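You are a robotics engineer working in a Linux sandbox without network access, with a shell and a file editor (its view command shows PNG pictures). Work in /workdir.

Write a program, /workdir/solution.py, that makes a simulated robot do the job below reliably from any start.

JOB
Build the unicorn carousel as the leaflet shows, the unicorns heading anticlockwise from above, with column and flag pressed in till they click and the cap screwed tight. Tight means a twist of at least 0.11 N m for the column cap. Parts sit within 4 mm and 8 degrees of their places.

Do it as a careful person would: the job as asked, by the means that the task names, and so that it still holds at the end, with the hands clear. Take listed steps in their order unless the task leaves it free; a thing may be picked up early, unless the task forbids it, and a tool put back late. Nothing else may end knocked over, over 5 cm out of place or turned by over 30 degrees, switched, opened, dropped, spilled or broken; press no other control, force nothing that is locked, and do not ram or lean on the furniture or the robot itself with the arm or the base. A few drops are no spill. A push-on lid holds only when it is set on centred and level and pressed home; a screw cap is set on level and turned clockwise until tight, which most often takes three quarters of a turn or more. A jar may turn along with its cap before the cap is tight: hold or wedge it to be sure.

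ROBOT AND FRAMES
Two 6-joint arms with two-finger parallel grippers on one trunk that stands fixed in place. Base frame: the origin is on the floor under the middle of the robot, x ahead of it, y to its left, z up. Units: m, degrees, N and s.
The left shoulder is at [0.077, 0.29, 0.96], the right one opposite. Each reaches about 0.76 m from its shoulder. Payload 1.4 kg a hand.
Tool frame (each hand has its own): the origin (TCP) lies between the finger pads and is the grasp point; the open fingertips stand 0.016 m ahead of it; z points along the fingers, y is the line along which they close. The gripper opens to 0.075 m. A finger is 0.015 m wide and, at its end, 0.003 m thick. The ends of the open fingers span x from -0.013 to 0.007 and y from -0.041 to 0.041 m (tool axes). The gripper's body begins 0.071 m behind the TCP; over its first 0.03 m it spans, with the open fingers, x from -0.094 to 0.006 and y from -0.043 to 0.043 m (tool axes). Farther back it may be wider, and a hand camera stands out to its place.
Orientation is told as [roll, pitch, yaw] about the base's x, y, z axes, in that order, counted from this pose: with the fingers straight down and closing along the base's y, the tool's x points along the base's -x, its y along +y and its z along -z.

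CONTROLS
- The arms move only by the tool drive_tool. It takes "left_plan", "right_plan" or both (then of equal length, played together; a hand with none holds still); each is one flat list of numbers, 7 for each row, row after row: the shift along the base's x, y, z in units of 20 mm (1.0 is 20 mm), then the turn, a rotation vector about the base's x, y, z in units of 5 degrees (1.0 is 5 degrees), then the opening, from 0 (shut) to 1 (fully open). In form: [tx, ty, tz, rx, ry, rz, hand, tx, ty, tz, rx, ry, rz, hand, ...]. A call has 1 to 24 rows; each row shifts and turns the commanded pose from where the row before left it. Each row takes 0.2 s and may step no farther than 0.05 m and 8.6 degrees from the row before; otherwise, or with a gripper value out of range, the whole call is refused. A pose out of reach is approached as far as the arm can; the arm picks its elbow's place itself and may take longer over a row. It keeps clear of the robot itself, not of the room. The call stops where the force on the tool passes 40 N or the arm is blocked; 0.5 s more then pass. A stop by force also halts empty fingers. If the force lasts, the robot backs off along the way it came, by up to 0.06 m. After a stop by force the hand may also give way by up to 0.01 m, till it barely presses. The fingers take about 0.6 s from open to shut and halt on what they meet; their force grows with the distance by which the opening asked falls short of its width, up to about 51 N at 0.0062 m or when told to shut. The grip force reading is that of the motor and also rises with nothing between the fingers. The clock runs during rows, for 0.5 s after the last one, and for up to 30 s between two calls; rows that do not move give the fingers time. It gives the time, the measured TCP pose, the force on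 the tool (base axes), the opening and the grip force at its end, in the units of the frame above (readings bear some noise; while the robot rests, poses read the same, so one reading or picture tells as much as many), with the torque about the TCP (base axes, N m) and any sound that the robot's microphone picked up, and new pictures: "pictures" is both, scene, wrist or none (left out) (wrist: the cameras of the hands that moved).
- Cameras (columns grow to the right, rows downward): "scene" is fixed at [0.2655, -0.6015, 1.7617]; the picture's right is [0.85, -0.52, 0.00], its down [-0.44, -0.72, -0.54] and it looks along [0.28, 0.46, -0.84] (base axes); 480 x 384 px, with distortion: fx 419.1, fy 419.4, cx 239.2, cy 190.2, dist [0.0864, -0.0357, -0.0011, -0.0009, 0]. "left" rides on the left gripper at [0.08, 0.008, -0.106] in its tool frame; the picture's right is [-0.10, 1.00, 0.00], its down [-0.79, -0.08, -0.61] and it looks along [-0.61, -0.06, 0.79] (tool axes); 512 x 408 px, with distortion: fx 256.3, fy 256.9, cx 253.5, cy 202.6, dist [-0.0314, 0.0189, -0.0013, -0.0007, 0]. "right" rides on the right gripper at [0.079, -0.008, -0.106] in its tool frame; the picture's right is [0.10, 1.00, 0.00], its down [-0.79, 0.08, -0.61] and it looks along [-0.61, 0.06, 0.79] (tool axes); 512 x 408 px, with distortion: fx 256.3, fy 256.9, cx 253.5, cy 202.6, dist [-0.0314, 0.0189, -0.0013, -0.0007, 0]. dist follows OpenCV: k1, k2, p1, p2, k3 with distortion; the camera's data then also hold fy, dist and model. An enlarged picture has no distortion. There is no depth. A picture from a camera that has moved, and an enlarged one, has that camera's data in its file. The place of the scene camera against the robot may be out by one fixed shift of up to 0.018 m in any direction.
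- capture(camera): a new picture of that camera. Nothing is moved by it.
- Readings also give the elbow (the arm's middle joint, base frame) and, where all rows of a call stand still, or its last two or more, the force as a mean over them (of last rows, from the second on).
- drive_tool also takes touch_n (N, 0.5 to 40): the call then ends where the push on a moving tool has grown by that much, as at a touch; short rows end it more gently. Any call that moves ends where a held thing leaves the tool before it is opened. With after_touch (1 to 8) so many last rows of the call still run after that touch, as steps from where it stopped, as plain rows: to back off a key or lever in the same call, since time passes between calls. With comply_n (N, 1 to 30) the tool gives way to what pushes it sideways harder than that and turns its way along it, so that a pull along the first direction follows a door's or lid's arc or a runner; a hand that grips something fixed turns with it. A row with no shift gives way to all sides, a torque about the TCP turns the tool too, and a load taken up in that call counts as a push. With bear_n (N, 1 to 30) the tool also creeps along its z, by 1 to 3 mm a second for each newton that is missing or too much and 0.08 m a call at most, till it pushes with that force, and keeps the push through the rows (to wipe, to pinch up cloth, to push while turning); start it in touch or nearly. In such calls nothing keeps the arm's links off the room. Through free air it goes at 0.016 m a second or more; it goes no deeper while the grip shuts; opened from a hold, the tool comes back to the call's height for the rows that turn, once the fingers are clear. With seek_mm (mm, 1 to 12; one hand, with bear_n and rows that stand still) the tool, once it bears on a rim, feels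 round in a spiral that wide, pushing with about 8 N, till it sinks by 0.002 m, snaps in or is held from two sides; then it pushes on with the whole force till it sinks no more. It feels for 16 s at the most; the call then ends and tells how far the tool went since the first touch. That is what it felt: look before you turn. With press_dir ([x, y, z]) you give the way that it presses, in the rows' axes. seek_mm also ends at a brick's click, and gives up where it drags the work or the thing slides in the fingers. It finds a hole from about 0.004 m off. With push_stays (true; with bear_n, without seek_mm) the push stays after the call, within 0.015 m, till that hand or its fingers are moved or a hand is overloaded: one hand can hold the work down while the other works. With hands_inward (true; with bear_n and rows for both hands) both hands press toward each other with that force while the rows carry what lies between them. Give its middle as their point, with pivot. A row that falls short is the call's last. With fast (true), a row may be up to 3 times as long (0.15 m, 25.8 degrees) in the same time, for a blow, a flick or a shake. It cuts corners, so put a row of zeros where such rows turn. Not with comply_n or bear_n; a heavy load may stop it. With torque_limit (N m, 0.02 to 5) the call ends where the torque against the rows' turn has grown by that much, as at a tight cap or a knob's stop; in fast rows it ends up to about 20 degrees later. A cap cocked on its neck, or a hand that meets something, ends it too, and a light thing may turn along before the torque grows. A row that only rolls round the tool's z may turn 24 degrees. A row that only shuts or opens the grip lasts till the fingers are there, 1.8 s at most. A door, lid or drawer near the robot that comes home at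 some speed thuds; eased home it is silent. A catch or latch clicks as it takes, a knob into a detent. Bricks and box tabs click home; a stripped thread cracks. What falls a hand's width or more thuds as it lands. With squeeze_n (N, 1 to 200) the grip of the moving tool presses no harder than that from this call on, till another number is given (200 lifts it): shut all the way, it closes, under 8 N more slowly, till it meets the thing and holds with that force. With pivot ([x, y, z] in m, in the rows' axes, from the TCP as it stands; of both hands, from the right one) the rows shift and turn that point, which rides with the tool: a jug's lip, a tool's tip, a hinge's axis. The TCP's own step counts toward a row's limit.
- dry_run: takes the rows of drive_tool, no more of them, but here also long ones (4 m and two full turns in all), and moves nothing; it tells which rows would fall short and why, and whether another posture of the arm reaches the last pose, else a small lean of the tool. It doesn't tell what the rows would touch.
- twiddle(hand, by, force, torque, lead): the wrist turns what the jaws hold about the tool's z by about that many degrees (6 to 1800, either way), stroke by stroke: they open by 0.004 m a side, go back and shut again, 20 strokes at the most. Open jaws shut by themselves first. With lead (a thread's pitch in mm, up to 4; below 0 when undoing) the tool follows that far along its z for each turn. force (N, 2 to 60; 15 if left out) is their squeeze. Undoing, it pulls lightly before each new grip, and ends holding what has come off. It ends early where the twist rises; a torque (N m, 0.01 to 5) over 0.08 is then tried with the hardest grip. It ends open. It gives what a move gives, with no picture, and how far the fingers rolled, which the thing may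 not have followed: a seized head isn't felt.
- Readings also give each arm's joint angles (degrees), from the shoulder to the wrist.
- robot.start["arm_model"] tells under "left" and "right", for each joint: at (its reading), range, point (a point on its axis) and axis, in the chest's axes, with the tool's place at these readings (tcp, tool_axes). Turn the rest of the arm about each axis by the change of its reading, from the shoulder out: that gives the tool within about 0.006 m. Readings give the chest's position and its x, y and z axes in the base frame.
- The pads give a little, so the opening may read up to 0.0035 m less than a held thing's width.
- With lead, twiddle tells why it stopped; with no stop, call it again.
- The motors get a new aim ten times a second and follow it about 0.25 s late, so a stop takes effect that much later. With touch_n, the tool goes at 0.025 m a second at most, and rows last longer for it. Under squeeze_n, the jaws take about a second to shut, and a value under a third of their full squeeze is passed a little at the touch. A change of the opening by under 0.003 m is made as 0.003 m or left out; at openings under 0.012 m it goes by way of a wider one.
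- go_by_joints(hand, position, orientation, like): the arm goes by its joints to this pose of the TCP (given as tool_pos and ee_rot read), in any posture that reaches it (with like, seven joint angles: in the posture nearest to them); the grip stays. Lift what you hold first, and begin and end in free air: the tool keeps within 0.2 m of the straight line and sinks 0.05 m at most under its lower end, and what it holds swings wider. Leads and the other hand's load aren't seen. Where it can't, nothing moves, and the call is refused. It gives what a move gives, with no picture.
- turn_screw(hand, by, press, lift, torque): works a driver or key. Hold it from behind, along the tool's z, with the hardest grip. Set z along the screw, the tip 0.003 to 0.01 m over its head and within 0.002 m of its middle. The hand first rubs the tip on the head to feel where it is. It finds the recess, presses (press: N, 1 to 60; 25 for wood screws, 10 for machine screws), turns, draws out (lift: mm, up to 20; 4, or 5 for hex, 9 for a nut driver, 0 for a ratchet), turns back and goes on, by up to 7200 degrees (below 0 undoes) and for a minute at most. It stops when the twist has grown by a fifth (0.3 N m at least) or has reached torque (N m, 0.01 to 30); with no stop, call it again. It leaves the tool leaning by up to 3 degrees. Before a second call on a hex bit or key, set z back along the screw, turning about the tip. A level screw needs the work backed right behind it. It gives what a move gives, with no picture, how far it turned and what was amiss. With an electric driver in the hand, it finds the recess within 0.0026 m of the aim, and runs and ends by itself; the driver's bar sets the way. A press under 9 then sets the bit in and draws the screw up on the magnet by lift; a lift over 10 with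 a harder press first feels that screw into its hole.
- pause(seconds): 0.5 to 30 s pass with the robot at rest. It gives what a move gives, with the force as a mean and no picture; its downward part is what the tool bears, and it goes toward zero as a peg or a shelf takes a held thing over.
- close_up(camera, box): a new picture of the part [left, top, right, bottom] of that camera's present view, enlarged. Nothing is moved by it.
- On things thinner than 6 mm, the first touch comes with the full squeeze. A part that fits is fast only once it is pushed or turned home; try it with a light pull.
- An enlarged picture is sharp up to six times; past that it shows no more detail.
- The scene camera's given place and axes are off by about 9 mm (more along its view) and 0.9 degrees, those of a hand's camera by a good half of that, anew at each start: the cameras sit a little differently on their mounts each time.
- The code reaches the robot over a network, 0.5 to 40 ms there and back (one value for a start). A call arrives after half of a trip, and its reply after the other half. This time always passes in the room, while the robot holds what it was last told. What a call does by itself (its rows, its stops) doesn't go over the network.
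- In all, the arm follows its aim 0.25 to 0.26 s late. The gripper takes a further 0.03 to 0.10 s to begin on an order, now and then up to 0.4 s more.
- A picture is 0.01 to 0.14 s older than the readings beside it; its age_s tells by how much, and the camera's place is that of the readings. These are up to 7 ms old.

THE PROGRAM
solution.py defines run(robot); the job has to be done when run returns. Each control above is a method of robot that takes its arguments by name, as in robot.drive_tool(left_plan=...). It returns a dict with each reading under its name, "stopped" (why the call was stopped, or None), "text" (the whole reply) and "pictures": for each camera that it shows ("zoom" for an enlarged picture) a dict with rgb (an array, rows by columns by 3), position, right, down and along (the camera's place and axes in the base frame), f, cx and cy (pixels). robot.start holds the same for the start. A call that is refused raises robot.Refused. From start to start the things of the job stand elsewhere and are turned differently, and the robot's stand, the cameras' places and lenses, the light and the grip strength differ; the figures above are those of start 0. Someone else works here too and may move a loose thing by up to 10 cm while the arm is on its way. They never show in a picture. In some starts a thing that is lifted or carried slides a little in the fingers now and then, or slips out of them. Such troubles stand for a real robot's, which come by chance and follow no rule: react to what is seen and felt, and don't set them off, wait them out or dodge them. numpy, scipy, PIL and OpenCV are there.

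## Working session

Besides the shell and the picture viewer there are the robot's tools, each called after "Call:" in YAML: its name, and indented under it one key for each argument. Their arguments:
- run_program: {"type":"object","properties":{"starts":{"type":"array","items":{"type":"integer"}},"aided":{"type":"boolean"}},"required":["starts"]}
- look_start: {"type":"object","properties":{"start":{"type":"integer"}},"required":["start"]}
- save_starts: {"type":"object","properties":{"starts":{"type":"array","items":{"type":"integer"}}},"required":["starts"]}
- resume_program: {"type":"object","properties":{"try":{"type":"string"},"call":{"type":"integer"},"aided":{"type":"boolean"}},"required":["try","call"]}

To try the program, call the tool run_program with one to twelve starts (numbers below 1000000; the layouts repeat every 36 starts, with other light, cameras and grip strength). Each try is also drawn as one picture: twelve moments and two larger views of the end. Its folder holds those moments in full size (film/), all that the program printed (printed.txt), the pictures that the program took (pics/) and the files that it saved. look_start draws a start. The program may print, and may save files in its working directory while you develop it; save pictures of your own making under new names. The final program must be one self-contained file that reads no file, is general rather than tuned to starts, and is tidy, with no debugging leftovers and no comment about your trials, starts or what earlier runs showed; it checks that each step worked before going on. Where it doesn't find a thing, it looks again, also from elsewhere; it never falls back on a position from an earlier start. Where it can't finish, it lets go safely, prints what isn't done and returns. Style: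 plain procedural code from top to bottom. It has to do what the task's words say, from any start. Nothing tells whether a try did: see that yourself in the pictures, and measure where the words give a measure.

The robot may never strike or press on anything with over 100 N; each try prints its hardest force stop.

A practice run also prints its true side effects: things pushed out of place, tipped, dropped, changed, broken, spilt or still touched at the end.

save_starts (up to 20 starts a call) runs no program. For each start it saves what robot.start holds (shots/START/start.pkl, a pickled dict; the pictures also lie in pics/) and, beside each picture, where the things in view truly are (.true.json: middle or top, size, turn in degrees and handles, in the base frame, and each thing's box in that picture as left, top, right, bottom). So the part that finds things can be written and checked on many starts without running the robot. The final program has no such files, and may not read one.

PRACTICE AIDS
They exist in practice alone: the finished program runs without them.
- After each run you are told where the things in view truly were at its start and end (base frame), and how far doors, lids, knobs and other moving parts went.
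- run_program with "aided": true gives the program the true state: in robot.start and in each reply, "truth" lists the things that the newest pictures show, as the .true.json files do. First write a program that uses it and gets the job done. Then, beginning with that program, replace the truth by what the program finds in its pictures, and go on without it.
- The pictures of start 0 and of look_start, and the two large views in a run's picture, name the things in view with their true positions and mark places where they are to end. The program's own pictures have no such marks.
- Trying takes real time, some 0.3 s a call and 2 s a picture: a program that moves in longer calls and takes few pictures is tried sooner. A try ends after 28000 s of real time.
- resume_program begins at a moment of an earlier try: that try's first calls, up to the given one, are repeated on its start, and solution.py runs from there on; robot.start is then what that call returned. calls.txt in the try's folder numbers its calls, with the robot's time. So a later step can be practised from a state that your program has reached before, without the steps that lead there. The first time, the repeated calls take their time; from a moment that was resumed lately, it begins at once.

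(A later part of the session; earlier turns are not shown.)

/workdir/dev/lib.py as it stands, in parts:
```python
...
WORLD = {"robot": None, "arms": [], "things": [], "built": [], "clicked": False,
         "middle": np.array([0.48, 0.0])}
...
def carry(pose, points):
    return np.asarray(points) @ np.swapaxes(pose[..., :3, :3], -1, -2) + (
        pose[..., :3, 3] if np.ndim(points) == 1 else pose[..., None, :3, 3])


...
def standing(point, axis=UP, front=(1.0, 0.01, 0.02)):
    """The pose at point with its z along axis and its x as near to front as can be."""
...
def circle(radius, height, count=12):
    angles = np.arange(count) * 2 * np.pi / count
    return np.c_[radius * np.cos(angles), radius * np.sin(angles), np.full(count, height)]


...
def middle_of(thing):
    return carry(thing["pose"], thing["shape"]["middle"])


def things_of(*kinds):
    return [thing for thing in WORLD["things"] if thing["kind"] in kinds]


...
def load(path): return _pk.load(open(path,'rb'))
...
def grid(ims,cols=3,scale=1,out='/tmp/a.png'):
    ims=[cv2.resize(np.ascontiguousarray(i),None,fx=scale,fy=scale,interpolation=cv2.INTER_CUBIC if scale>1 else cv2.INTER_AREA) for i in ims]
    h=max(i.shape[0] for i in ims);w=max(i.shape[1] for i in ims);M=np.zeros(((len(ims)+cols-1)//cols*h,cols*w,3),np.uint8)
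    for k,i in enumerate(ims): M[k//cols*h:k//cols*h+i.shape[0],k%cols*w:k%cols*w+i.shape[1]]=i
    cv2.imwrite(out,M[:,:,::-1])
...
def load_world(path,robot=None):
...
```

```bash
cd /workdir; cat src/70_search.py
```

```text
# ------------------------------------------------------------------------------- finding things

# Ranges of hue and saturation and the least brightness, with the table's grey as 1.
COLOURS = {"purple": (250, 295, 0.33, 1, 0.45), "teal": (140, 185, 0.18, 1, 0.6),
           "blue": (200, 235, 0.4, 1, 0.4), "red": (345, 9, 0.35, 1, 0.5),
           "orange": (9, 29, 0.64, 1, 0.5), "gold": (30, 55, 0.64, 1, 0.4),
           "wood": (22, 50, 0.3, 0.68, 0.7), "pink": (310, 350, 0.25, 0.8, 0.6),
           "white": (0, 359.99, 0, 0.27, 1.25)}


def coloured(picture, colour, lenience=0.0):
    if "hsv" not in picture:
        picture["hsv"] = cv2.split(cv2.cvtColor(picture["smooth"] / picture["arm"]["grey"],
                                                cv2.COLOR_RGB2HSV))
    hue, saturation, value = picture["hsv"]
    first, last, dull, vivid, dark = COLOURS[colour]
    return (((hue - first) % 360 <= (last - first) % 360) & (saturation >= dull - lenience)
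            & (saturation <= vivid) & (value > dark - 2.5 * lenience))


def uncovered(picture, things, boards):
    """A mask of the picture that is 0 where the hands or these things are."""
    mask = np.ones(picture["rgb"].shape[:2], np.uint8)
    hands = moved_balls(inv(picture["pose"]), picture["hands"])
    for (x, y, z, radius) in hands[hands[:, 2] > 0.02]:
        spot = np.array([x, y]) / z * picture["f"] + picture["centre"]
        cv2.circle(mask, np.int32(spot).tolist(), int(1.1 * radius / z * picture["f"]), 0, -1)
    for thing in things:
        for solid in thing["shape"]["solids"][thing["kind"].endswith("board") and not boards:]:
            points = carry(thing["pose"], corners_of(solid))
            if carry(inv(picture["pose"]), points)[:, 2].max() > 0.02:
                hull = cv2.convexHull(np.int32(pixels(picture, points).clip(-9000, 9000)))
                cv2.fillConvexPoly(mask, hull, 0)
    return cv2.erode(mask, np.ones((5, 5)))


def evidence(pictures, thing, decoys=()):
    """For each picture and colour of the thing: 1 where it shows, -1 where not, 0 if in doubt."""
    known = [one for one in all_but(thing) if one["sure"]] + list(decoys)
    maps = []
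    for picture in pictures:
        free = uncovered(picture, known, thing["kind"] == "board")
        blur = max(1, MM * picture["scale"])
        maps.append([])
        for colour, _ in thing["shape"]["paint"]:
            value = np.maximum(2.0 * coloured(picture, colour), coloured(picture, "white")) - 1
            value = cv2.dilate(np.float32(value), np.ones((2 * round(blur) + 1,) * 2)) * free
            maps[-1].append(np.pad(cv2.GaussianBlur(value, (0, 0), 1.3 * blur), 1))
    return maps


def support(pictures, maps, shape, poses):
    """For each pose and picture, how well the colours agree, from -1 to 1."""
    def values(picture, image, points):
        return sample(image, pixels(picture, carry(poses, points)) + 1)

    scores = []
    for picture, images in zip(pictures, maps):
        means = [values(picture, image, points).mean(1)
                 for image, (_, points) in zip(images, shape["paint"])]
        scores.append(0.5 * means[0] + 0.5 * np.mean(means, axis=0))
        if "surround" in shape:
            scores[-1] -= values(picture, images[0], shape["surround"] * MM).clip(0).mean(1)
    return np.array(scores).T


def resting(shape, rest, rows):
    """Poses on the table. Rows are x, y, lift, yaw and two tilts."""
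    x, y, lift, yaw, roll, pitch = rows.T
    poses = (shift(x, y) @ turn(X, roll) @ turn(Y, pitch) @ turn(Z, yaw) @ turn(X, rest * DEG)
             @ shift(*-shape["paint"][0][1].mean(0)))
    poses[:, 2, 3] += TABLE + abs(lift) - carry(poses, shape["corners"])[..., 2].min(1)
    return poses


def search(thing, pictures, maps):
    """The poses, one for each way of lying, that fit the colours best; the best comes first."""
    shape, found = thing["shape"], []
    height = TABLE + min(shape["middle"][2], 0.02)
    seeds = np.vstack([on_level(picture, np.argwhere(images[0] > 0.2)[:, ::-1] - 1, height)
                       for picture, images in zip(pictures, maps)])
    low, high = WORLD["middle"] + shape.get("area", ((-0.3, -0.7), (0.45, 0.7)))
    seeds = seeds[((seeds[:, :2] > low) & (seeds[:, :2] < high)).all(1)]
    if not len(seeds):
        return []
    _, first = np.unique(np.round(seeds / (shape["radius"] / 8)), axis=0, return_index=True)
    free = np.array([1, 1, 0, 1, 0, 0] if shape.get("level") else [1] * 6)
    spread = np.r_[[0.3 * shape["radius"]] * 2, 4 * MM, 0.7, [min(0.12, 0.004 / shape["radius"])] * 2]
    for rest in shape["rests"]:
        rows = RANDOM.normal(0, spread * [1, 1, 1, 10, 0.5, 0.5], (3000, 6)) * free
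        rows[:, :2] += seeds[RANDOM.choice(first, 3000), :2]
        for step in 0.72 ** np.arange(9):
            rows[:, :2] = rows[:, :2].clip(low, high)
            poses = resting(shape, rest, rows)
            scores = support(pictures, maps, shape, poses).clip(-0.4).sum(1)
            scores -= 0.05 * norm(rows[:, [2, 4, 5]] / [0.01, 0.2, 0.2], axis=1) ** 2
            best = np.argsort(-scores)[:int(60 * step) + 5]
            steps = RANDOM.normal(0, step * spread, (400, 6)) * RANDOM.integers(0, 2, (400, 6))
            rows = np.r_[rows[best], rows[RANDOM.choice(best, 400)] + steps * free]
        found.append((scores[best[0]], poses[best[0]]))
    thing["scores"] = sorted([score for score, _ in found])[::-1]  #D
    return [pose for _, pose in sorted(found, key=lambda pair: -pair[0])]


def variants(thing, pose):
    """The pose turned in the ways that the thing's colours cannot tell apart."""
    centre = shift(*carry(pose, thing["shape"]["paint"][0][1].mean(0)))
    return [centre @ turn(Z, yaw * DEG) @ inv(centre) @ pose
            for yaw in thing["shape"].get("yaws", [0])]


def refine(thing, pictures, guesses, doubt=4 * MM, spread=(15, 10)):
    """Fit the outline from each guess and keep the best; gives the share of it that fits."""
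    if thing["shape"].get("level"):
        spread = (20, 20, 1), (0.3, 0.3, 10)
    cameras, best = [picture["pose"] for picture in pictures], (-1, thing["pose"])
    for guess in guesses:
        thing["pose"] = guess
        fit(pictures, [([thing], doubt)],
            [near(thing, *spread)] + [near(picture, 0.8, 0.15) for picture in pictures])
        best = max(best, (share_of([thing]), thing["pose"]), key=lambda pair: pair[0])
        for picture, camera in zip(pictures, cameras):
            picture["pose"] = camera
    thing["pose"] = best[1]
    return best[0]


def ground_under(points):
    """The height of the table, the board or the carousel's top below each point."""
    heights = np.full(np.shape(points)[:-1], TABLE)
    for board in things_of("pole board", "unicorn board"):
        heights[(abs(carry(inv(board["pose"]), points)[..., :2]) < [0.139, 0.134]).all(-1)] += BOARD * MM
    for thing in things_of("base") + [deck for deck in things_of("deck") if deck["placed"]]:
        solid = thing["shape"]["solids"][0]
        over = norm((points - thing["pose"][:3, 3])[..., :2], axis=-1) < solid[6]
        heights[over] = thing["pose"][2, 3] + 2 * solid[5]
    return heights


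def lay_down(thing, pictures):
    """Move a loose thing along the line of sight till it rests on the table or on a board."""
    corners = carry(thing["pose"], thing["shape"]["corners"])
    gap = (corners[:, 2] - ground_under(corners + 4 * MM * unit(middle_of(thing) - corners))).min()
    if gap < -4 * MM:
        gap = corners[:, 2].min() - ground_under(middle_of(thing)[None])[0]
    flat = abs(wrapped(lean(thing["pose"]), 90 * DEG)) < 3 * DEG or thing["kind"] == "flag"
    if -8 * MM < gap < (5 * MM if flat else 0):
        sight = sum(unit(picture["pose"][:3, 3] - middle_of(thing)) for picture in pictures)
        step = sight / max(sight[2], 0.5 * norm(sight))
        thing["pose"] = shift(-gap * step[0], -gap * step[1], -gap) @ thing["pose"]
    say("gap", mm(gap))  #D


def colour_share(pictures, thing):
    """Of a thing's coloured points that nothing else hides, the share that shows its colour."""
    others, hits = [one for one in all_but(thing) if one["sure"]], [0]
    for picture, (colour, local) in itertools.product(pictures, thing["shape"]["paint"]):
        points, eye = carry(thing["pose"], local), picture["pose"][:3, 3]
        seen = ~hidden_by_balls(picture["hands"], points, eye) & ~hidden_by_things(others, points, eye)
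        shown = sample(np.float32(coloured(picture, colour, 0.1)), pixels(picture, points)[None])
        hits.extend(shown[0, seen])
    return np.mean(hits)


def recognise(thing, pictures):
    """Find a thing's exact pose in close pictures; tells whether it is there."""
    maps, before = evidence(pictures, thing), thing["pose"]
    share = refine(thing, pictures, [before]) if thing["sure"] else 0
    for _ in range(2):
        if share < 0.72:
            guesses = [variant for pose in search(thing, pictures, maps)
                       for variant in variants(thing, pose)]
            share = refine(thing, pictures, guesses + [thing["pose"]])
    colours = support(pictures, maps, thing["shape"], thing["pose"][None]).mean()
    say("recognise", thing["kind"], f"share {share:.2f} colours {colours:.2f}", mm(middle_of(thing)), f"lean {lean(thing['pose']) / DEG:.1f} moved {norm(difference(thing['pose'], before)[:3]) / MM:.1f}")  #D
    thing["sure"] = share > 0.5 and colours > 0.1
    if thing["sure"]:
        lay_down(thing, pictures)
    else:
        thing["pose"] = before
    return thing["sure"]


def nearer_arm(point):
    return min(WORLD["arms"], key=lambda arm: norm(arm["stand"][:3, 3] - point))


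def views_of(thing, margin=0.015):
    """Pictures of a thing from two sides."""
    centre, radius = middle_of(thing), thing["shape"]["radius"]
    arm = min(WORLD["arms"], key=lambda arm: bool(arm["held"]) + norm(arm["stand"][:3, 3] - centre))
    park(other(arm))
    _DBG["tag"] = (thing["kind"], _DBG["calls"], thing["pose"].copy())  #D
    corners = thing["shape"]["corners"]
    points = centre + 0.8 * (carry(thing["pose"], RANDOM.choice(corners, 24)) - centre)
    postures = viewpoints(arm, centre, radius + margin, (0.17 + radius, 0.36 + radius), (25, 85))
    return [snap(arm, centre, radius + margin)
            for _ in tour(arm, postures, points, all_but(thing), 2, 0.3 + radius)]


def survey(arms, xs, ys, count):
    """Pictures of a part of the table; each arm takes those of its own side."""
    pictures = []
    _DBG["tag"] = None  #D
    for arm in arms:
        park(other(arm))
        points = lattice(xs, ys, [TABLE + 0.01])
        points = points[(points[:, 1] * arm["sign"] > -0.1) | (len(arms) == 1)]
        postures = viewpoints(arm, points, 0.1, (0.3, 0.5), (35, 90))
        pictures += [snap(arm) for _ in tour(arm, postures, points, WORLD["things"], count, 0.42)]
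    return pictures


def survey_table():
    x, y = WORLD["middle"]
    return survey(WORLD["arms"], x + np.arange(-0.2, 0.32, 0.05), y + np.arange(-0.56, 0.55, 0.05), 7)


def spot(thing, pictures):
    """Look closely at the likeliest places of a thing in these pictures, till it is found."""
    decoys = []
    for _ in range(3):
        for pose in search(thing, pictures, evidence(pictures, thing, decoys))[:1]:
            thing.update(pose=pose, sure=False)
            if recognise(thing, views_of(thing)):
                return True
            decoys.append(dict(thing))
    return False


def locate(thing):
    """Make sure of where a loose thing is: where it was, else near by, else anywhere."""
    if recognise(thing, views_of(thing)):
        return
    centre, offsets = middle_of(thing), np.arange(-0.15, 0.16, 0.05)
    if not (spot(thing, survey([nearer_arm(centre)], centre[0] + offsets, centre[1] + offsets, 3))
            or spot(thing, survey_table())):
        raise Trouble(f"the {thing['kind']} is not to be found")


def best_pictures(pictures, thing, count=5):
    return sorted(pictures, key=lambda picture: -len(drawn(picture, thing)[0]))[:count]


def find_large(kind, pictures):
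    """Something large enough to be fitted in the survey's pictures, with more of them if need be."""
    thing = new_thing(kind, np.eye(4))
    for needed in (0.7, 0.65, 0.6, 0.55, 0.5):
        for pose in search(thing, pictures, evidence(pictures, thing)):
            thing["pose"] = pose
            share = refine(thing, best_pictures(pictures, thing), variants(thing, pose), 0.012)
            say(kind, f"{share:.2f}", mm(middle_of(thing)))  #D
            if share > needed:
                thing["sure"] = True
                return
            if needed < 0.68:
                pictures += views_of(thing)
    raise Trouble(f"the {kind} is not to be found")


def find_small(kind, pictures):
    thing = new_thing(kind, np.eye(4))
    for _ in range(2):
        if spot(thing, pictures):
            return
        pictures += survey_table()
    raise Trouble(f"the {kind} is not to be found")


def stock_boards(pictures):
    """Tell the two boards apart and put in the poles and unicorns that stand on them."""
    shape = SHAPES["unicorn board"]
    maps = evidence(pictures, {"kind": "unicorn board", "shape": shape})
    stable = max(things_of("board"), key=lambda board: support(
        pictures, maps, shape, board["pose"] @ turn(Z, np.arange(4) * 90 * DEG)).sum(1).max())
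    for board in things_of("board"):
        board["kind"] = "unicorn board" if board is stable else "pole board"
        board["shape"] = SHAPES[board["kind"]]
        options = board["pose"] @ turn(Z, np.arange(4) * 90 * DEG)
        if board is stable:
            options = [options[support(pictures, maps, shape, options).sum(1).argmax()]]
        share = refine(board, best_pictures(pictures, board), options, 0.006)
        say(board["kind"], f"{share:.2f}", dg(bearing(board["pose"][:3, 0])))  #D
    rack, stable = things_of("pole board")[0]["pose"], things_of("unicorn board")[0]["pose"]
    poses = np.array([stable @ shift(x * MM, y * MM, BOARD * MM) @ turn(Z, np.pi)
                      for x, y in UNICORN_PEGS])
    probe = {"kind": "purple unicorn", "shape": SHAPES["purple unicorn"]}
    purple = support(pictures, evidence(pictures, probe), probe["shape"], poses).sum(1)
    say("purple", purple)  #D
    for pose, score in zip(poses, purple):
        kind = "purple unicorn" if score > np.median(purple) else "white unicorn"
        new_thing(kind, pose)["sure"] = True
    for x, y in RACK_HOLES:
        new_thing("pole", rack @ shift(x * MM, y * MM, BOARD * MM))["sure"] = True


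def find_base():
    """Find the base by its colour and calibrate the arms on it."""
    for arm in WORLD["arms"]:
        park(arm)
    base = new_thing("base", np.eye(4))
    points = lattice(np.arange(0.3, 0.7, 0.06), np.arange(-0.18, 0.2, 0.06), [TABLE])
    for arm in WORLD["arms"] * 2:
        park(other(arm))
        postures = viewpoints(arm, points.mean(0), 0.13, (0.36, 0.5), (50, 90))
        pictures = [snap(arm) for _ in tour(arm, postures, points, WORLD["things"], 2, 0.42)]
        for pose in search(base, pictures, evidence(pictures, base)):
            base["pose"] = pose
            things_of("walls")[0]["pose"] = shift(*pose[:2, 3], TABLE)
            if calibrate(base):
                base.update(sure=True, home=base["pose"])
                WORLD["middle"] = base["pose"][:2, 3]
                return
    raise Trouble("the base is not to be found")


def take_stock():
    """Find everything on the table, keeping high above it until it is known."""
    new_thing("stand", np.eye(4))
    new_thing("walls", shift(0.45, 0.1, TABLE))
    unknown = new_thing("unknown", np.eye(4))
    find_base()
    pictures = survey_table()
    WORLD["tiles"] = pictures  #D
    find_large("leaflet", pictures)
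    for kind in ("deck", "canopy", "column"):
        find_small(kind, pictures)
    find_large("board", pictures)
    find_large("board", pictures)
    stock_boards(pictures)
    for kind in ["disc", "cap", "crown", "flag"] + ["long straw", "short straw"] * 2:
        find_small(kind, pictures)
    WORLD["things"] = all_but(unknown)
```

```bash
cd /workdir; cat dev/fits.py | head -30; ls runs/065_start10/pics | head -5; ls runs/065_start10/fit | tr '\n' ' ' | cut -c1-900; ./py fits.py 4 0.7 065_start10:169,171,224,226
```

```text
import sys,glob,cv2,numpy as np,os
from lib import grid
# usage: fits.py cols scale run:n,n,... (n = call number; takes the last fit picture at or before n; n* takes the last two)
ims=[]
for a in sys.argv[3:]:
    r,ns=a.split(':');d=glob.glob(f'/workdir/runs/{r}*')[0];F=sorted(glob.glob(d+'/fit/*.jpg'));N=[int(os.path.basename(f)[:4]) for f in F]
    for n in ns.split(','):
        k=max(i for i,x in enumerate(N) if x<=int(n.rstrip('*')))
        ims+=[cv2.imread(f)[:,:,::-1] for f in F[k-n.count('*'):k+1]]
grid(ims,int(sys.argv[1]),float(sys.argv[2]))
000_left.json
000_left.png
000_right.json
000_right.png
000_scene.json
0009.jpg 0012.jpg 0015.jpg 0019.jpg 0022.jpg 0024.jpg 0026.jpg 0028.jpg 0032.jpg 0036.jpg 0038.jpg 0041.jpg 0043.jpg 0046.jpg 0048.jpg 0050.jpg 0052.jpg 0054.jpg 0056.jpg 0059.jpg 0061.jpg 0064.jpg 0068.jpg 0071.jpg 0074.jpg 0077.jpg 0079.jpg 0081.jpg 0083.jpg 0087.jpg 0089.jpg 0091.jpg 0094.jpg 0097.jpg 0100.jpg 0103.jpg 0106.jpg 0109.jpg 0111.jpg 0114.jpg 0116.jpg 0119.jpg 0122.jpg 0157.jpg 0159.jpg 0163.jpg 0166.jpg 0168.jpg 0171.jpg 0176.jpg 0179.jpg 0181.jpg 0183.jpg 0224.jpg 0226.jpg 0229.jpg 0233.jpg 0235.jpg 0237.jpg 
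```

View /tmp/a.png

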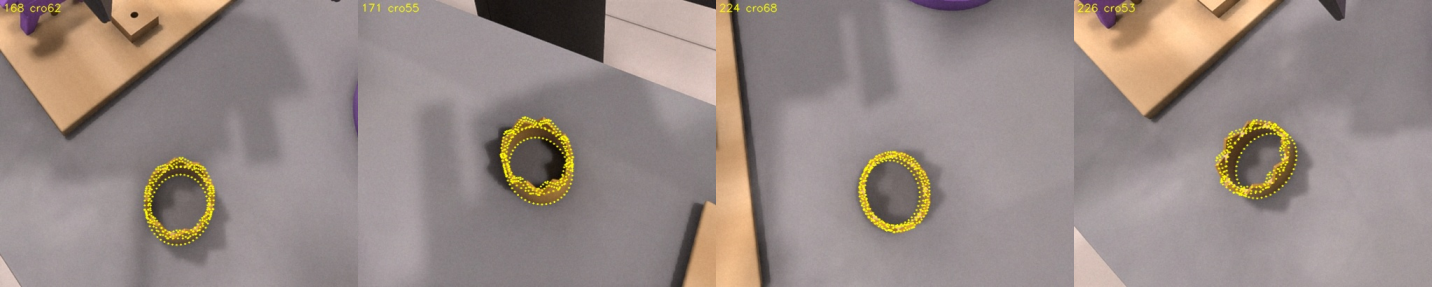

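```bash
cd /workdir; ls runs/065_start10/pics | wc -l; ls runs/065_start10/pics | sed -n 1,400p | tr '\n' ' ' | cut -c1-1500; sed -n 1,60p src/60_vision.py
```

```text
216
000_left.json 000_left.png 000_right.json 000_right.png 000_scene.json 000_scene.png 005_zoom.json 005_zoom.png 009_zoom.json 009_zoom.png 011_zoom.json 011_zoom.png 015_zoom.json 015_zoom.png 019_zoom.json 019_zoom.png 025_zoom.json 025_zoom.png 029_zoom.json 029_zoom.png 032_zoom.json 032_zoom.png 034_zoom.json 034_zoom.png 037_zoom.json 037_zoom.png 043_zoom.json 043_zoom.png 049_zoom.json 049_zoom.png 051_zoom.json 051_zoom.png 055_zoom.json 055_zoom.png 058_zoom.json 058_zoom.png 062_zoom.json 062_zoom.png 064_zoom.json 064_zoom.png 067_zoom.json 067_zoom.png 069_zoom.json 069_zoom.png 072_zoom.json 072_zoom.png 074_zoom.json 074_zoom.png 078_zoom.json 078_zoom.png 081_zoom.json 081_zoom.png 084_zoom.json 084_zoom.png 087_zoom.json 087_zoom.png 089_zoom.json 089_zoom.png 093_zoom.json 093_zoom.png 096_zoom.json 096_zoom.png 100_zoom.json 100_zoom.png 102_zoom.json 102_zoom.png 104_zoom.json 104_zoom.png 107_zoom.json 107_zoom.png 109_zoom.json 109_zoom.png 111_zoom.json 111_zoom.png 114_zoom.json 114_zoom.png 116_zoom.json 116_zoom.png 120_zoom.json 120_zoom.png 123_zoom.json 123_zoom.png 127_zoom.json 127_zoom.png 130_zoom.json 130_zoom.png 134_zoom.json 134_zoom.png 137_zoom.json 137_zoom.png 140_zoom.json 140_zoom.png 143_zoom.json 143_zoom.png 146_zoom.json 146_zoom.png 149_zoom.json 149_zoom.png 152_zoom.json 152_zoom.png 156_zoom.json 156_zoom.png 158_zoom.json 158_zoom.png 161_zoom.json 161_zoom.png 164_zoom.json 164_zoom.png 166_zoom.json 166_zoom.png 168_zoom.js
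# ------------------------------------------------------------------------------ fitting outlines

SLIDE = 110


def snap(arm, centre=None, radius=1.0):
    """An undistorted picture from the hand's camera, enlarged round a point if one is given."""
    camera, lens, size = tool_now(arm) @ arm["mount"], arm["lens"], arm["size"]
    local = 0.4 * UP if centre is None else carry(inv(camera), centre)
    span = 2 * max(radius, 0.07) * lens["f"] * norm(local) / local[2] ** 2
    half = size / 2 * np.clip(span / size[1], 1 / 6, 1)
    middle = np.clip(local[:2] / local[2] * lens["f"] + [lens["cx"], lens["cy"]], half, size - half)
    corners = np.r_[middle - half, middle + half].tolist()
    told = WORLD["robot"].close_up(camera=arm["side"], box=corners)["pictures"]["zoom"]
    own = moved_balls(tool_now(arm), hand_balls(arm["width"])[:IN_VIEW])
    picture = {"rgb": told["rgb"], "f": told["f"], "centre": np.array([told["cx"], told["cy"]]),
               "pose": camera, "arm": arm, "scale": told["f"] / norm(local),
               "smooth": cv2.GaussianBlur(told["rgb"].astype(np.float32), (0, 0), 0.8),
               "hands": np.r_[own, arm_balls(other(arm), posture(other(arm)), other(arm)["width"])],
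               "loads": [one["held"] for one in WORLD["arms"] if one["held"]]}
    snapped(picture, told)  #D
    return picture


def pixels(picture, points):
    local = carry(inv(picture["pose"]), points)
    return local[..., :2] / np.maximum(local[..., 2:], MM) * picture["f"] + picture["centre"]


def rays(picture, spots):
    flat = (np.asarray(spots, float) - picture["centre"]) / picture["f"]
    return unit(np.insert(flat, 2, 1, axis=-1)) @ picture["pose"][:3, :3].T


def on_level(picture, spots, height):
    """Where the rays through these pixels meet a level plane."""
    eye, along = picture["pose"][:3, 3], rays(picture, spots)
    return eye + along * (height - eye[2]) / np.minimum(along[..., 2:], -0.01)


def hidden_by_shape(shape, points, eye):
    """Which points, in the shape's frame, it hides from the eye."""
    way, hidden = eye - points, np.zeros(len(points), bool)
    with np.errstate(all="ignore"):
        for cx, cy, r0, z0, r1, z1 in shape["faces"]:
            x, y = points[:, 0] - cx, points[:, 1] - cy
            if abs(z1 - z0) < 1e-6:
                t = (z0 - points[:, 2]) / way[:, 2]
                r = np.hypot(x + t * way[:, 0], y + t * way[:, 1])
                hidden |= (t > 0) & (t < 1) & ((r - r0) * (r - r1) < 0)
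                continue
            slope = (r1 - r0) / (z1 - z0)
            r, growth = r0 + slope * (points[:, 2] - z0), slope * way[:, 2]
            a = way[:, 0] ** 2 + way[:, 1] ** 2 - growth ** 2
            b = x * way[:, 0] + y * way[:, 1] - r * growth
            root = np.sqrt(b * b - a * (x * x + y * y - r * r))
            for t in ((-b - root) / a, (-b + root) / a):
                z = points[:, 2] + t * way[:, 2]
                hidden |= (t > 0) & (t < 1) & ((z - z0) * (z - z1) < 0)
        for planes in shape["blocks"]:
```

```bash
cd /workdir; sed -n 60,305p src/60_vision.py
```

```text
        for planes in shape["blocks"]:
            rate = way @ planes[:, :3].T + 1e-12
            t = (planes[:, 3] - 0.2 * MM - points @ planes[:, :3].T) / rate
            hidden |= np.where(rate < 0, t, 0).max(1) < np.where(rate > 0, t, 1).min(1)
    return hidden


def hidden_by_balls(spheres, points, eye):
    way, centres = points - eye, spheres[:, :3] - eye
    length, dots = np.sum(way ** 2, axis=-1)[..., None], way @ centres.T
    t = np.clip(dots / length, 0, 1)
    return (np.sum(centres ** 2, axis=1) - 2 * t * dots + t * t * length
            < spheres[:, 3] ** 2).any(-1)


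def hidden_by_solids(things, points, eyes):
    """A rough test for many eyes at once; gives a row for each eye."""
    hidden = np.zeros((len(eyes), len(points)), bool)
    for thing in things:
        back = inv(thing["pose"])
        origins = carry(back, eyes)[:, None]
        way = carry(back, points) - origins + 1e-9
        for solid in thing["shape"]["solids"]:
            start, half = origins - solid[:3], solid[3:6] + solid[6] * np.array([1, 1, 0])
            low, high = (-half - start) / way, (half - start) / way
            enter = np.minimum(low, high).max(-1).clip(0)
            leave = np.maximum(low, high).min(-1).clip(None, 0.98)
            hit = enter < leave
            if solid[6]:
                t = -np.sum(start[..., :2] * way[..., :2], -1) / np.sum(way[..., :2] ** 2, -1)
                nearest = start + np.clip(t, enter, leave)[..., None] * way
                hit &= norm(nearest[..., :2], axis=-1) < solid[6]
            hidden |= hit
    return hidden


def hidden_by_things(things, points, eye):
    hidden = np.zeros(len(points), bool)
    for thing in things:
        bound = np.r_[middle_of(thing), thing["shape"]["radius"]][None]
        near = hidden_by_balls(bound, points, eye) & ~hidden
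        if near.any():
            back = inv(thing["pose"] @ thing.get("squash", np.eye(4)))
            hidden[near] = hidden_by_shape(thing["shape"], carry(back, points[near]),
                                           carry(back, eye))
    return hidden


def outline(shape, eye, gap):
    """Points and tangents of the edges that the shape shows to the eye, in its own frame."""
    rows = []
    for cx, cy, r, z, out, up in shape["rims"]:
        count = int(np.clip(2 * np.pi * r / gap, 12, 120))
        c, s = [f(np.arange(count) * 2 * np.pi / count) for f in (np.cos, np.sin)]
        rows.append(np.c_[cx + r * c, cy + r * s, z + 0 * c, -s, c, 0 * c,
                          out * c, out * s, up + 0 * c])
    lines = [np.r_[ends, 0, 0, 0] for ends in shape["lines"]]
    for cx, cy, r0, z0, r1, z1 in shape["faces"]:
        if z1 - z0 > 2 * MM:
            slope = (r1 - r0) / (z1 - z0)
            cosine = (r0 + slope * (eye[2] - z0)) / (np.hypot(eye[0] - cx, eye[1] - cy) + 1e-9)
            for sign in (1, -1) if abs(cosine) < 0.95 else ():
                angle = bearing(eye - [cx, cy, 0]) + sign * np.arccos(cosine)
                c, s = np.cos(angle), np.sin(angle)
                lines.append(np.array([cx + r0 * c, cy + r0 * s, z0,
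                                       cx + r1 * c, cy + r1 * s, z1, c, s, -slope]))
    for row in lines:
        way = row[3:6] - row[:3]
        count = int(np.clip(norm(way) / gap, 1, 60))
        points = row[:3] + way * (np.arange(count)[:, None] + 0.5) / count
        rows.append(np.c_[points, np.tile(np.r_[unit(way), row[6:]], (count, 1))])
    rows = np.concatenate(rows)
    rows = rows[~hidden_by_shape(shape, rows[:, :3] + 0.25 * MM * rows[:, 6:], eye)]
    return rows[:, :3], rows[:, 3:6]


def projected(picture, thing):
    """The points of a thing's outline: in its frame, in the picture, and their normals there."""
    squash, eye = thing.get("squash", np.eye(4)), picture["pose"][:3, 3]
    pose = thing["pose"] @ squash
    gap = 5 * norm(middle_of(thing) - eye) / picture["f"]
    local, tangents = outline(thing["shape"], carry(inv(pose), eye), gap)
    spots = pixels(picture, carry(pose, local))
    along = unit(pixels(picture, carry(pose, local + 1e-4 * tangents)) - spots)
    return carry(squash, local), spots, along @ [[0, 1], [-1, 0]]


def drawn(picture, thing):
    """Like projected(), but only what nothing else hides.

    A standing pole is also left out close to a held part, whose edges would be taken for its tip.
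    """
    local, spots, normals = projected(picture, thing)
    points, eye = carry(thing["pose"], local), picture["pose"][:3, 3]
    keep = (spots > 4).all(1) & (spots < np.array(picture["rgb"].shape[1::-1]) - 5).all(1)
    keep &= ~hidden_by_balls(picture["hands"], points, eye)
    for load in picture["loads"] if thing["kind"] == "pole" and thing["placed"] else ():
        veil = moved_balls(load["pose"], load["shape"]["balls"] + [0, 0, 0, 3.5 * MM])
        keep &= ~hidden_by_balls(veil, points, eye)
    others = [one for one in all_but(thing, thing.get("original")) if one.get("sure")]
    keep[keep] = ~hidden_by_things(others, points[keep] + 0.3 * MM * unit(eye - points[keep]), eye)
    return local[keep], spots[keep], normals[keep]


def sample(image, spots):
    return cv2.remap(image, *spots.astype(np.float32).transpose(2, 0, 1), cv2.INTER_LINEAR,
                     borderMode=cv2.BORDER_REPLICATE)


def edge_maps(picture):
    """How much there is of an edge at each pixel, for twelve directions; with a margin of SLIDE."""
    if "edges" not in picture:
        gx, gy = [cv2.Sobel(picture["smooth"], -1, *way, scale=0.125) for way in ((1, 0), (0, 1))]
        xx, xy, yy = (gx * gx).sum(2), (gx * gy).sum(2), (gy * gy).sum(2)
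        maps = []
        for angle in np.arange(12) * np.pi / 12:
            c, s = float(np.cos(angle)), float(np.sin(angle))
            share = (xx * c * c + 2 * xy * c * s + yy * s * s) / (xx + yy + 25)
            maps.append(np.pad(cv2.GaussianBlur(share ** 3, (0, 0), 1.3), SLIDE))
        picture["edges"] = np.array(maps)
    return picture["edges"]


def directions(normals):
    return np.round(bearing(normals) * 12 / np.pi).astype(int) % 12


def best_slide(picture, things, doubt):
    """The shift in pixels that lays the outlines of things, which may be off by doubt, best."""
    scale = picture["f"] / norm(middle_of(things[-1]) - picture["pose"][:3, 3])
    reach = int(np.clip(doubt * scale, 2, SLIDE))
    size, away = 2 * reach + 1, np.linspace(-1, 1, 2 * reach + 1) ** 2
    scores, maps = np.full((size, size), 1e-6, np.float32), edge_maps(picture)
    for thing in things:
        _, spots, normals = drawn(picture, thing)
        for (x, y), way in zip(np.round(spots).astype(int) + SLIDE - reach, directions(normals)):
            scores += maps[way, y:y + size, x:x + size]
    scores *= 1 - 0.12 * (away + away[:, None])
    return np.array(np.unravel_index(scores.argmax(), scores.shape))[::-1] - reach


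def find_edges(picture, thing, reach, slide=0):
    """For each point of the outline, the three strongest edges across it."""
    local, spots, normals = drawn(picture, thing)
    if len(local) < 5:
        return None
    steps = np.arange(-reach - 1, reach + 1.01, 0.5)
    across = (spots + slide)[:, None] + steps[:, None] * normals[:, None]
    along = normals[:, None, ::-1] * [1, -1]
    profile = sum(sample(picture["smooth"], across + k * along) for k in (-1, 0, 1)) / 3
    slope = cv2.GaussianBlur(norm(profile[:, 2:] - profile[:, :-2], axis=2), (5, 1), 1)
    before, here, after = slope[:, :-2], slope[:, 1:-1], slope[:, 2:]
    peaks = np.where((here > before) & (here >= after), here, 0)
    top = np.arange(len(local))[:, None], np.argsort(-peaks, axis=1)[:, :3]
    offsets = steps[2:-2] + 0.25 * (before - after) / np.minimum(before - 2 * here + after, -1e-6)
    power = peaks[top]
    found = power > np.maximum(2.5, 0.2 * power[:, :1])
    levels = np.where(found, offsets[top], 1e3) + np.sum(normals * (spots + slide), 1)[:, None]
    return {"picture": picture, "thing": thing, "local": local, "normals": normals,
            "levels": levels, "power": power * found, "slide": slide}


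def misfit(cue, slide=0):
    """How far each point of the outline lies from its nearest edge, and how strong that is."""
    spots = pixels(cue["picture"], carry(cue["thing"]["pose"], cue["local"])) + slide
    errors = np.sum(cue["normals"] * spots, 1)[:, None] - cue["levels"]
    nearest = np.arange(len(errors)), abs(errors).argmin(1)
    return errors[nearest], cue["power"][nearest]


def near(subject, shifts, turns, pose=None, reference=None):
    """A belief that a thing or camera has a pose, maybe relative to another, within mm and deg."""
    spread = np.r_[np.broadcast_to(shifts, 3) * MM, np.broadcast_to(turns, 3) * DEG]
    return subject, reference, subject["pose"].copy() if pose is None else pose, spread


def improve(cues, beliefs, scale):
    """One Gauss-Newton step on the poses that the beliefs are about; gives the information."""
    free = list({id(belief[0]): belief[0] for belief in beliefs}.values())
    slots = {id(one): slice(6 * i, 6 * i + 6) for i, one in enumerate(free)}
    rows, errors = [], []

    def add(error, blocks):
        row = np.zeros((len(error), 6 * len(free)))
        for one, block in blocks:
            if id(one) in slots:
                row[:, slots[id(one)]] = block
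        rows.append(row)
        errors.append(error)

    for cue in cues:
        picture, thing, normals = cue["picture"], cue["thing"], cue["normals"]
        error, power = misfit(cue, cue["slide"])
        weight = (np.sqrt(np.minimum(power / 12, 1) * min(1, 80 / len(error)))
                  / (1 + (error / scale) ** 2))
        error = error - np.sum(normals * cue["slide"], 1)
        cue["slide"] = 0
        points = carry(thing["pose"], cue["local"])
        local = carry(inv(picture["pose"]), points)
        pull = np.c_[normals, -np.sum(normals * local[:, :2], 1) / local[:, 2]]
        pull = pull * (weight * picture["f"] / local[:, 2])[:, None] @ picture["pose"][:3, :3].T
        add(weight * error, [(one, sign * np.c_[pull, np.cross(points - one["pose"][:3, 3], pull)])
                             for one, sign in ((thing, 1), (picture, -1))])
    for subject, reference, pose, spread in beliefs:
        expected = pose if reference is None else reference["pose"] @ pose
        own = np.kron(np.eye(2), expected[:3, :3].T) / spread[:, None]
        blocks = [(subject, own)]
        if reference is not None:
            lever = np.eye(6)
            lever[:3, 3:] = np.cross(np.eye(3), expected[:3, 3] - reference["pose"][:3, 3]).T
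            blocks.append((reference, -own @ lever))
        add(own @ difference(subject["pose"], expected), blocks)
    matrix = np.concatenate(rows)
    information = matrix.T @ matrix
    step = -np.linalg.solve(information, matrix.T @ np.concatenate(errors))
    for one in free:
        one["pose"] = nudged(one["pose"], step[slots[id(one)]])
    return information


def fit(pictures, searches, beliefs):
    """Lay outlines on the pictures' edges. searches: groups of things and how far off each may be.

    Each thing's "match" then tells, for each picture, the share of its outline that fits.
    """
    things, cues = [thing for group, _ in searches for thing in group], []
    for picture, (group, doubt) in itertools.product(pictures, searches):
        slide = best_slide(picture, group, doubt) if doubt else 0
        cues += [find_edges(picture, thing, 8, slide) for thing in group]
    for reach, scales in ((0, (5, 5, 4)), (8, (4, 3, 2)), (5, (2, 1.5, 1)), (3, (0.8, 0.8))):
        if reach:
            cues = [find_edges(picture, thing, reach) for picture in pictures for thing in things]
        for scale in scales:
            information = improve([cue for cue in cues if cue], beliefs, scale)
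    for i, thing in enumerate(things):
        own = cues[i::len(things)]
        thing["match"] = np.array([np.mean(abs(misfit(cue)[0]) < 1.2) if cue else 0 for cue in own])
        thing["points"] = np.array([len(cue["local"]) if cue else 0 for cue in own])
    fitted(pictures, things, cues)  #D
    return information


def share_of(things, which=slice(None)):
    """The share of these things' outlines that lay on edges in some pictures of the last fit."""
    return (sum(np.sum((thing["match"] * thing["points"])[which]) for thing in things)
            / (sum(np.sum(thing["points"][which]) for thing in things) + 10))
```

```bash
cd /workdir; cat > dev/c1.py <<'E'
from lib import *
import glob,json
load_world('/workdir/runs/065_start10/end.pkl')
F=sorted(glob.glob('/workdir/runs/065_start10/pics/*zoom.png'))
# the pictures of the crown
ims=[]
for f in F:
    j=json.load(open(f[:-3]+'json'))
    cam=standing(np.array(j['position']),np.array(j['along']),np.array(j['right']))
    l=carry(inv(cam),np.array([0.28,0.124,0.752]))
    u=l[:2]/l[2]*j['f']+[j['cx'],j['cy']]
    if l[2]>0 and abs(u-[256,204]).max()<90 and j['f']>500:
        im=cv2.imread(f)[:,:,::-1];ims.append(im)
        sm=cv2.GaussianBlur(im.astype(np.float32),(0,0),.8)
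        h,s,v=cv2.split(cv2.cvtColor(sm/WORLD['arms'][0]['grey'],cv2.COLOR_RGB2HSV))
        m=np.zeros(h.shape,bool);m[120:330,150:360]=1;m&=(s>0.4)&(h<70)
        print(f[-12:],m.sum(),np.percentile(h[m],[10,50,90]),np.percentile(s[m],[10,50,90]),np.percentile(v[m],[10,50,90]))
grid(ims,4,0.7)
E
./py c1.py
```

```text
204_zoom.png 3205 [32.46 36.2  39.74] [0.41 0.48 0.67] [0.51 0.88 1.35]
208_zoom.png 6121 [32.7  38.53 40.51] [0.47 0.61 0.72] [0.36 0.88 1.24]
266_zoom.png 1795 [36.12 38.94 40.65] [0.43 0.54 0.68] [0.94 1.24 1.49]
268_zoom.png 5556 [33.29 37.58 40.1 ] [0.43 0.57 0.69] [0.51 0.75 1.3 ]
```

View /tmp/a.png

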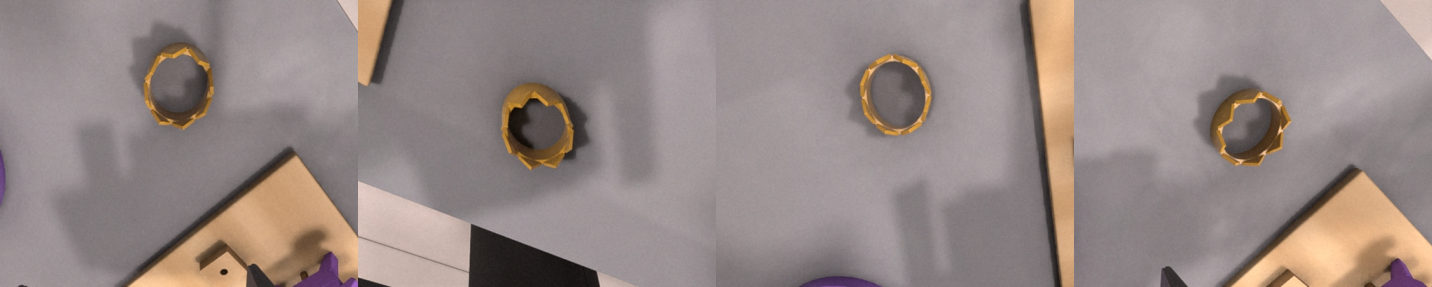

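```bash
cd /workdir; ls runs | tail -n 22 | tr '\n' ' '; grep -n "grey" src/*.py; sed -n 1,157p src/65_views.py
```

```text
056_start0 057_start0 058_start0 058_start1 058_start2 058_start3 059_start5 060_start5 061_start5 062_start5 063_start1 063_start2 063_start5 063_start6 064_start6 064_start7 064_start8 064_start9 065_start10 065_start4 065_start7 065_start8 src/20_arm.py:111:           "width": JAW, "held": None, "grip": np.eye(4), "grey": np.full(3, 125, np.float32),
src/65_views.py:125:                    table_grey(picture, trial))
src/65_views.py:129:def table_grey(picture, base):
src/65_views.py:155:        arm["grey"] = np.median([view[-1] for view in own], axis=0)
src/65_views.py:156:        say("cal", arm["side"], missed, misfits.round(1), arm["grey"])  #D
src/70_search.py:3:# Ranges of hue and saturation and the least brightness, with the table's grey as 1.
src/70_search.py:13:        picture["hsv"] = cv2.split(cv2.cvtColor(picture["smooth"] / picture["arm"]["grey"],
# ---------------------------------------------------------------------------------------- views

def viewpoints(arm, aims, radius, distances, elevations, obstacles=None, count=5000):
    """Random clear postures from which the hand's camera sees a ball round one of the aims."""
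    lens = arm["lens"]
    spots = RANDOM.uniform(0, arm["size"], (1000, 2))
    sights = unit(np.insert((spots - [lens["cx"], lens["cy"]]) / lens["f"], 2, 1, axis=1))
    ranges = RANDOM.uniform(*distances, 1000)
    hand = moved_balls(inv(arm["mount"]), hand_balls(arm["width"])[:IN_VIEW])
    spare = np.arccos(sights @ unit(hand[:, :3]).T) - hand[:, 3] / norm(hand[:, :3], axis=1)
    rim = np.minimum(spots, arm["size"] - spots).min(1) / lens["f"] * sights[:, 2] ** 2
    spare = np.minimum(spare.min(1), rim) * ranges * (sights[:, 2] > 0.8)
    chosen = RANDOM.choice(np.flatnonzero(spare > min(radius, np.quantile(spare, 0.98))), count)
    centres = RANDOM.choice(np.reshape(aims, (-1, 3)), count)
    heading = bearing(centres - arm["root"][:3, 3]) + RANDOM.uniform(-110, 110, count) * DEG
    cameras = (hand_pose(heading, RANDOM.uniform(-35, 100, count) * DEG)
               @ turn(Z, RANDOM.uniform(-60, 60, count) * DEG) @ arm["mount"])
    along = np.einsum("nij,nj->ni", cameras[:, :3, :3], sights[chosen])
    cameras[:, :3, 3] = centres - along * ranges[chosen, None]
    joints = solve_joints(arm["root"], cameras @ inv(arm["mount"]))
    elevation = np.arcsin(-along[:, 2]) / DEG
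    good = (leeway(joints) > 3 * DEG) & (elevation > elevations[0]) & (elevation < elevations[1])
    joints = joints[good][:250]
    return joints[room(arm, joints, obstacles) > 0.025]


def sightlines(arm, postures, points, things):
    """For each posture and point: whether the camera sees it, and the way from it to the camera."""
    cameras, lens = tool_pose(arm["root"], postures) @ arm["mount"], arm["lens"]
    local, eyes = carry(inv(cameras), points), cameras[:, :3, 3]
    spots = local[..., :2] / np.maximum(local[..., 2:], MM) * lens["f"] + [lens["cx"], lens["cy"]]
    seen = ((spots > 8) & (spots < arm["size"] - 8)).all(-1)
    own = moved_balls(inv(arm["mount"]), hand_balls(arm["width"])[:IN_VIEW])
    beside = arm_balls(other(arm), posture(other(arm)), other(arm)["width"])
    for row, eye, ahead in zip(seen, eyes, local):
        row[row] = ~(hidden_by_balls(own, ahead[row], np.zeros(3))
                     | hidden_by_balls(beside, points[row], eye))
    solid = [thing for thing in things if thing["kind"] != "unknown"]
    return seen & ~hidden_by_solids(solid, points, eyes), eyes[:, None] - points


def tour(arm, postures, points, things, count, near_enough):
    """Visit postures that between them show the points well and from different sides."""
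    seen, ways = sightlines(arm, postures, points, things)
    wanted = seen / np.maximum(norm(ways, axis=-1), near_enough) ** 3 * (0.3 + unit(ways)[..., 2])
    for _ in range(count):
        gain = wanted.sum(1) / (wanted.sum(1).max(initial=0) + 1e-9)
        i = go_to_one(arm, postures, 0.05 * effort(arm, postures) - gain)
        yield
        apart = norm(unit(ways) - unit(ways[i]), axis=-1)
        wanted = wanted * np.where(seen[i], 0.55 * np.minimum(apart, 0.9), 1)


def go_to_one(arm, postures, costs):
    """Travel to the cheapest of some postures that there is a way to."""
    for i in np.argsort(costs)[:4]:
        path = find_way(arm, postures[i])
        if path:
            follow(arm, path)
            return i
    raise Trouble(f"no posture for the {arm['side']} arm to go to")


def effort(arm, postures):
    return norm((postures - posture(arm)) * [1, 1, 1, 0.5, 0.5, 0.3], axis=-1)


def park(arm):
    """Draw the arm back to its own side; with a part in its hand, it stays above the table."""
    rest = np.array([15 * arm["sign"], -15, 90, 75, 0, 0]) * DEG
    if arm["held"]:
        place = shift(max(WORLD["middle"][0] - 0.06, 0.36), 0.36 * arm["sign"], TABLE + 0.24)
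        rest = solve_joints(arm["root"], place @ hand_pose(0.0, 35 * DEG))
    if effort(arm, rest) > 5 * DEG:
        travel(arm, rest)


# ---------------------------------------------------------------------------------- calibration

CALIBRATION_SPREAD = np.r_[[6 * MM] * 3, [DEG] * 3, [3 * MM] * 3, [0.5 * DEG] * 3,
                           0, [1.5 * DEG] * 5, [0.3] * 12]


def set_calibration(arm, values):
    values = values * CALIBRATION_SPREAD
    arm.update(root=arm["stand"] @ twist(values[:6]), mount=arm["given mount"] @ twist(values[6:12]),
               offset=values[12:18], sag=SAG * (1 + values[18:24]), play=PLAY * (1 + values[24:]))


def solve_calibration(base, views):
    """Fit both arms' errors and the base's place to the views; gives each view's misfit."""
    count = len(CALIBRATION_SPREAD)

    def misfits(values):
        base["pose"] = shift(*values[-2:] * 0.01, TABLE)
        errors = []
        for arm, own, part in zip(WORLD["arms"], views, values[:-2].reshape(2, count)):
            set_calibration(arm, part)
            if own:
                read, torques, slack, seen, weights, _ = map(np.array, zip(*own))
                joints = read + arm["offset"] + arm["sag"] * torques - arm["play"] * slack
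                error = difference(tool_pose(arm["root"], joints) @ arm["mount"] @ seen, base["pose"])
                errors.append(np.einsum("nij,nj->ni", weights, error))
        return np.concatenate(errors)

    first = np.r_[np.zeros(2 * count), base["pose"][:2, 3] / 0.01]
    result = least_squares(lambda values: np.r_[misfits(values).ravel(), values[:-2]], first,
                           method="lm", xtol=1e-4, ftol=1e-4)
    WORLD["calibration"] = result.x  #D
    return norm(misfits(result.x), axis=1)


def view_base(arm, base, doubt):
    """One sighting of the base for the calibration, or None."""
    picture = snap(arm, middle_of(base), 0.07 + doubt)
    trial = {**base, "original": base}
    for attempt in range(20):
        jitter = RANDOM.normal(0, min(attempt, 1), 6) * np.repeat([0.4 * doubt, 2.5 * DEG], 3)
        trial["pose"] = nudged(base["pose"], jitter * [1, 1, 1, 1, 1, 0])
        information = fit([picture], [([trial], doubt + 0.01)], [near(trial, 40, 10, base["pose"])])
        if trial["match"][0] > 0.7 and trial["points"][0] > 120:
            spread = inv(information) / 4 + np.diag(np.r_[[0.25 * MM] * 3, [0.06 * DEG] * 2, 1] ** 2)
            return (arm["read"], weight_torques(arm["read"]), arm["slack"],
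                    inv(picture["pose"]) @ trial["pose"], np.linalg.cholesky(inv(spread)).T,
                    table_grey(picture, trial))
    return None


def table_grey(picture, base):
    """The colour of the bare table round the base."""
    points, eye = carry(base["pose"], circle(80, 0, 60) * MM), picture["pose"][:3, 3]
    points = points[~hidden_by_things([base], points, eye)]
    return np.median(sample(picture["smooth"], pixels(picture, points)[None])[0], axis=0)


def calibrate(base):
    """Look at the base from many postures and learn how the arms and cameras truly stand."""
    views = [[], []]
    for arm, own in zip(WORLD["arms"], views):
        park(other(arm))
        been, missed = [posture(arm)], 0
        while len(own) < 9:
            postures = viewpoints(arm, middle_of(base), 0.07 if own else 0.085, (0.22, 0.45),
                                  (35 if own else 55, 85))
            apart = norm((postures[:, None] - np.array(been)) * [2, 1, 1, 1, 1, 0.6], axis=2).min(1)
            go_to_one(arm, postures, -apart if own else effort(arm, postures))
            been.append(posture(arm))
            view = view_base(arm, base, 0.04 if len(own) < 2 else 0.015)
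            missed += view is None
            if missed > 2 + len(own):
                return False
            if view:
                own.append(view)
                misfits = solve_calibration(base, views)
        arm["grey"] = np.median([view[-1] for view in own], axis=0)
        say("cal", arm["side"], missed, misfits.round(1), arm["grey"])  #D
    return misfits.max() < 10
```

```bash
cd /workdir; cat > dev/c2.py <<'E'
from lib import *
import glob,json,os
for r in ['058_start0','063_start1','063_start2','058_start3','065_start4','063_start5','064_start6','065_start7','065_start8','064_start9','065_start10']:
    d='/workdir/runs/'+r
    try: load_world(d+('/s01.pkl' if os.path.exists(d+'/s01.pkl') else '/end.pkl'))
    except Exception as e: print(r,e);continue
    crown=things_of('crown')[0];c=middle_of(crown) if '10' not in r[-2:] else np.array([.28,.124,.752])
    F=sorted(glob.glob(d+'/pics/*zoom.png'))[:75]
    S=[];W=[];P=[];G=[]
    for f in F:
        j=json.load(open(f[:-3]+'json'))
        cam=standing(np.array(j['position']),np.array(j['along']),np.array(j['right']))
        im=cv2.imread(f)[:,:,::-1];sm=cv2.GaussianBlur(im.astype(np.float32),(0,0),.8)
        h,s,v=cv2.split(cv2.cvtColor(sm/WORLD['arms'][0]['grey'],cv2.COLOR_RGB2HSV))
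        l=carry(inv(cam),c);u=l[:2]/l[2]*j['f']+[j['cx'],j['cy']]
        if l[2]>0 and abs(u-[256,204]).max()<90 and j['f']>500:
            R=int(.03/l[2]*j['f']);m=np.zeros(h.shape,np.uint8);cv2.circle(m,np.int32(u).tolist(),R+15,1,-1)
            m=cv2.erode(np.uint8((m>0)&(s>0.3)&(h<60)&(h>28)&(v>.3)),np.ones((3,3)))>0
            if m.sum()>200:S.append(np.median(s[m]))
        if j['f']<330:
            m=cv2.erode(np.uint8((s>0.25)&(h<50)&(h>22)&(v>.4)),np.ones((9,9)))>0
            if m.sum()>3000: W.append(np.percentile(s[m],[50,95,99]))
        m=cv2.erode(np.uint8((s>0.2)&(h<295)&(h>250)&(v>.4)),np.ones((9,9)))>0
        if m.sum()>8000:P.append(np.median(s[m]))
    print(r,'crown',np.round(S,2),'wood',np.median(W,axis=0) if W else None,'purple %.2f'%np.median(P),[a['grey'].mean().round() for a in WORLD['arms']])
E
./py c2.py
```

```text
058_start0 crown [0.43] wood [0.42 0.51 0.71] purple 0.48 [np.float32(113.0), np.float32(114.0)]
063_start1 crown [0.41 0.41 0.41 0.41 0.41 0.41] wood [0.42 0.67 0.75] purple 0.46 [np.float32(145.0), np.float32(144.0)]
063_start2 crown [0.69 0.68 0.71] wood [0.37 0.47 0.65] purple 0.46 [np.float32(116.0), np.float32(126.0)]
058_start3 crown [0.7] wood [0.4  0.45 0.67] purple 0.47 [np.float32(130.0), np.float32(111.0)]
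065_start4 crown [0.69 0.69 0.7 ] wood [0.4  0.51 0.7 ] purple 0.47 [np.float32(126.0), np.float32(122.0)]
063_start5 crown [0.72 0.71] wood [0.39 0.45 0.6 ] purple 0.47 [np.float32(122.0), np.float32(118.0)]
064_start6 crown [0.68 0.7  0.69 0.69 0.69 0.7  0.7  0.7  0.7  0.69 0.69 0.69 0.7  0.69 0.69 0.7  0.7  0.68] wood [0.44 0.72 0.74] purple 0.46 [np.float32(120.0), np.float32(111.0)]
065_start7 crown [] wood [0.62 0.73 0.77] purple 0.45 [np.float32(139.0), np.float32(138.0)]
065_start8 crown [] wood [0.4  0.49 0.71] purple 0.46 [np.float32(153.0), np.float32(156.0)]
064_start9 crown [0.63] wood [0.42 0.71 0.72] purple 0.48 [np.float32(114.0), np.float32(123.0)]
065_start10 crown [0.54 0.62] wood [0.38 0.43 0.52] purple 0.45 [np.float32(137.0), np.float32(130.0)]
```

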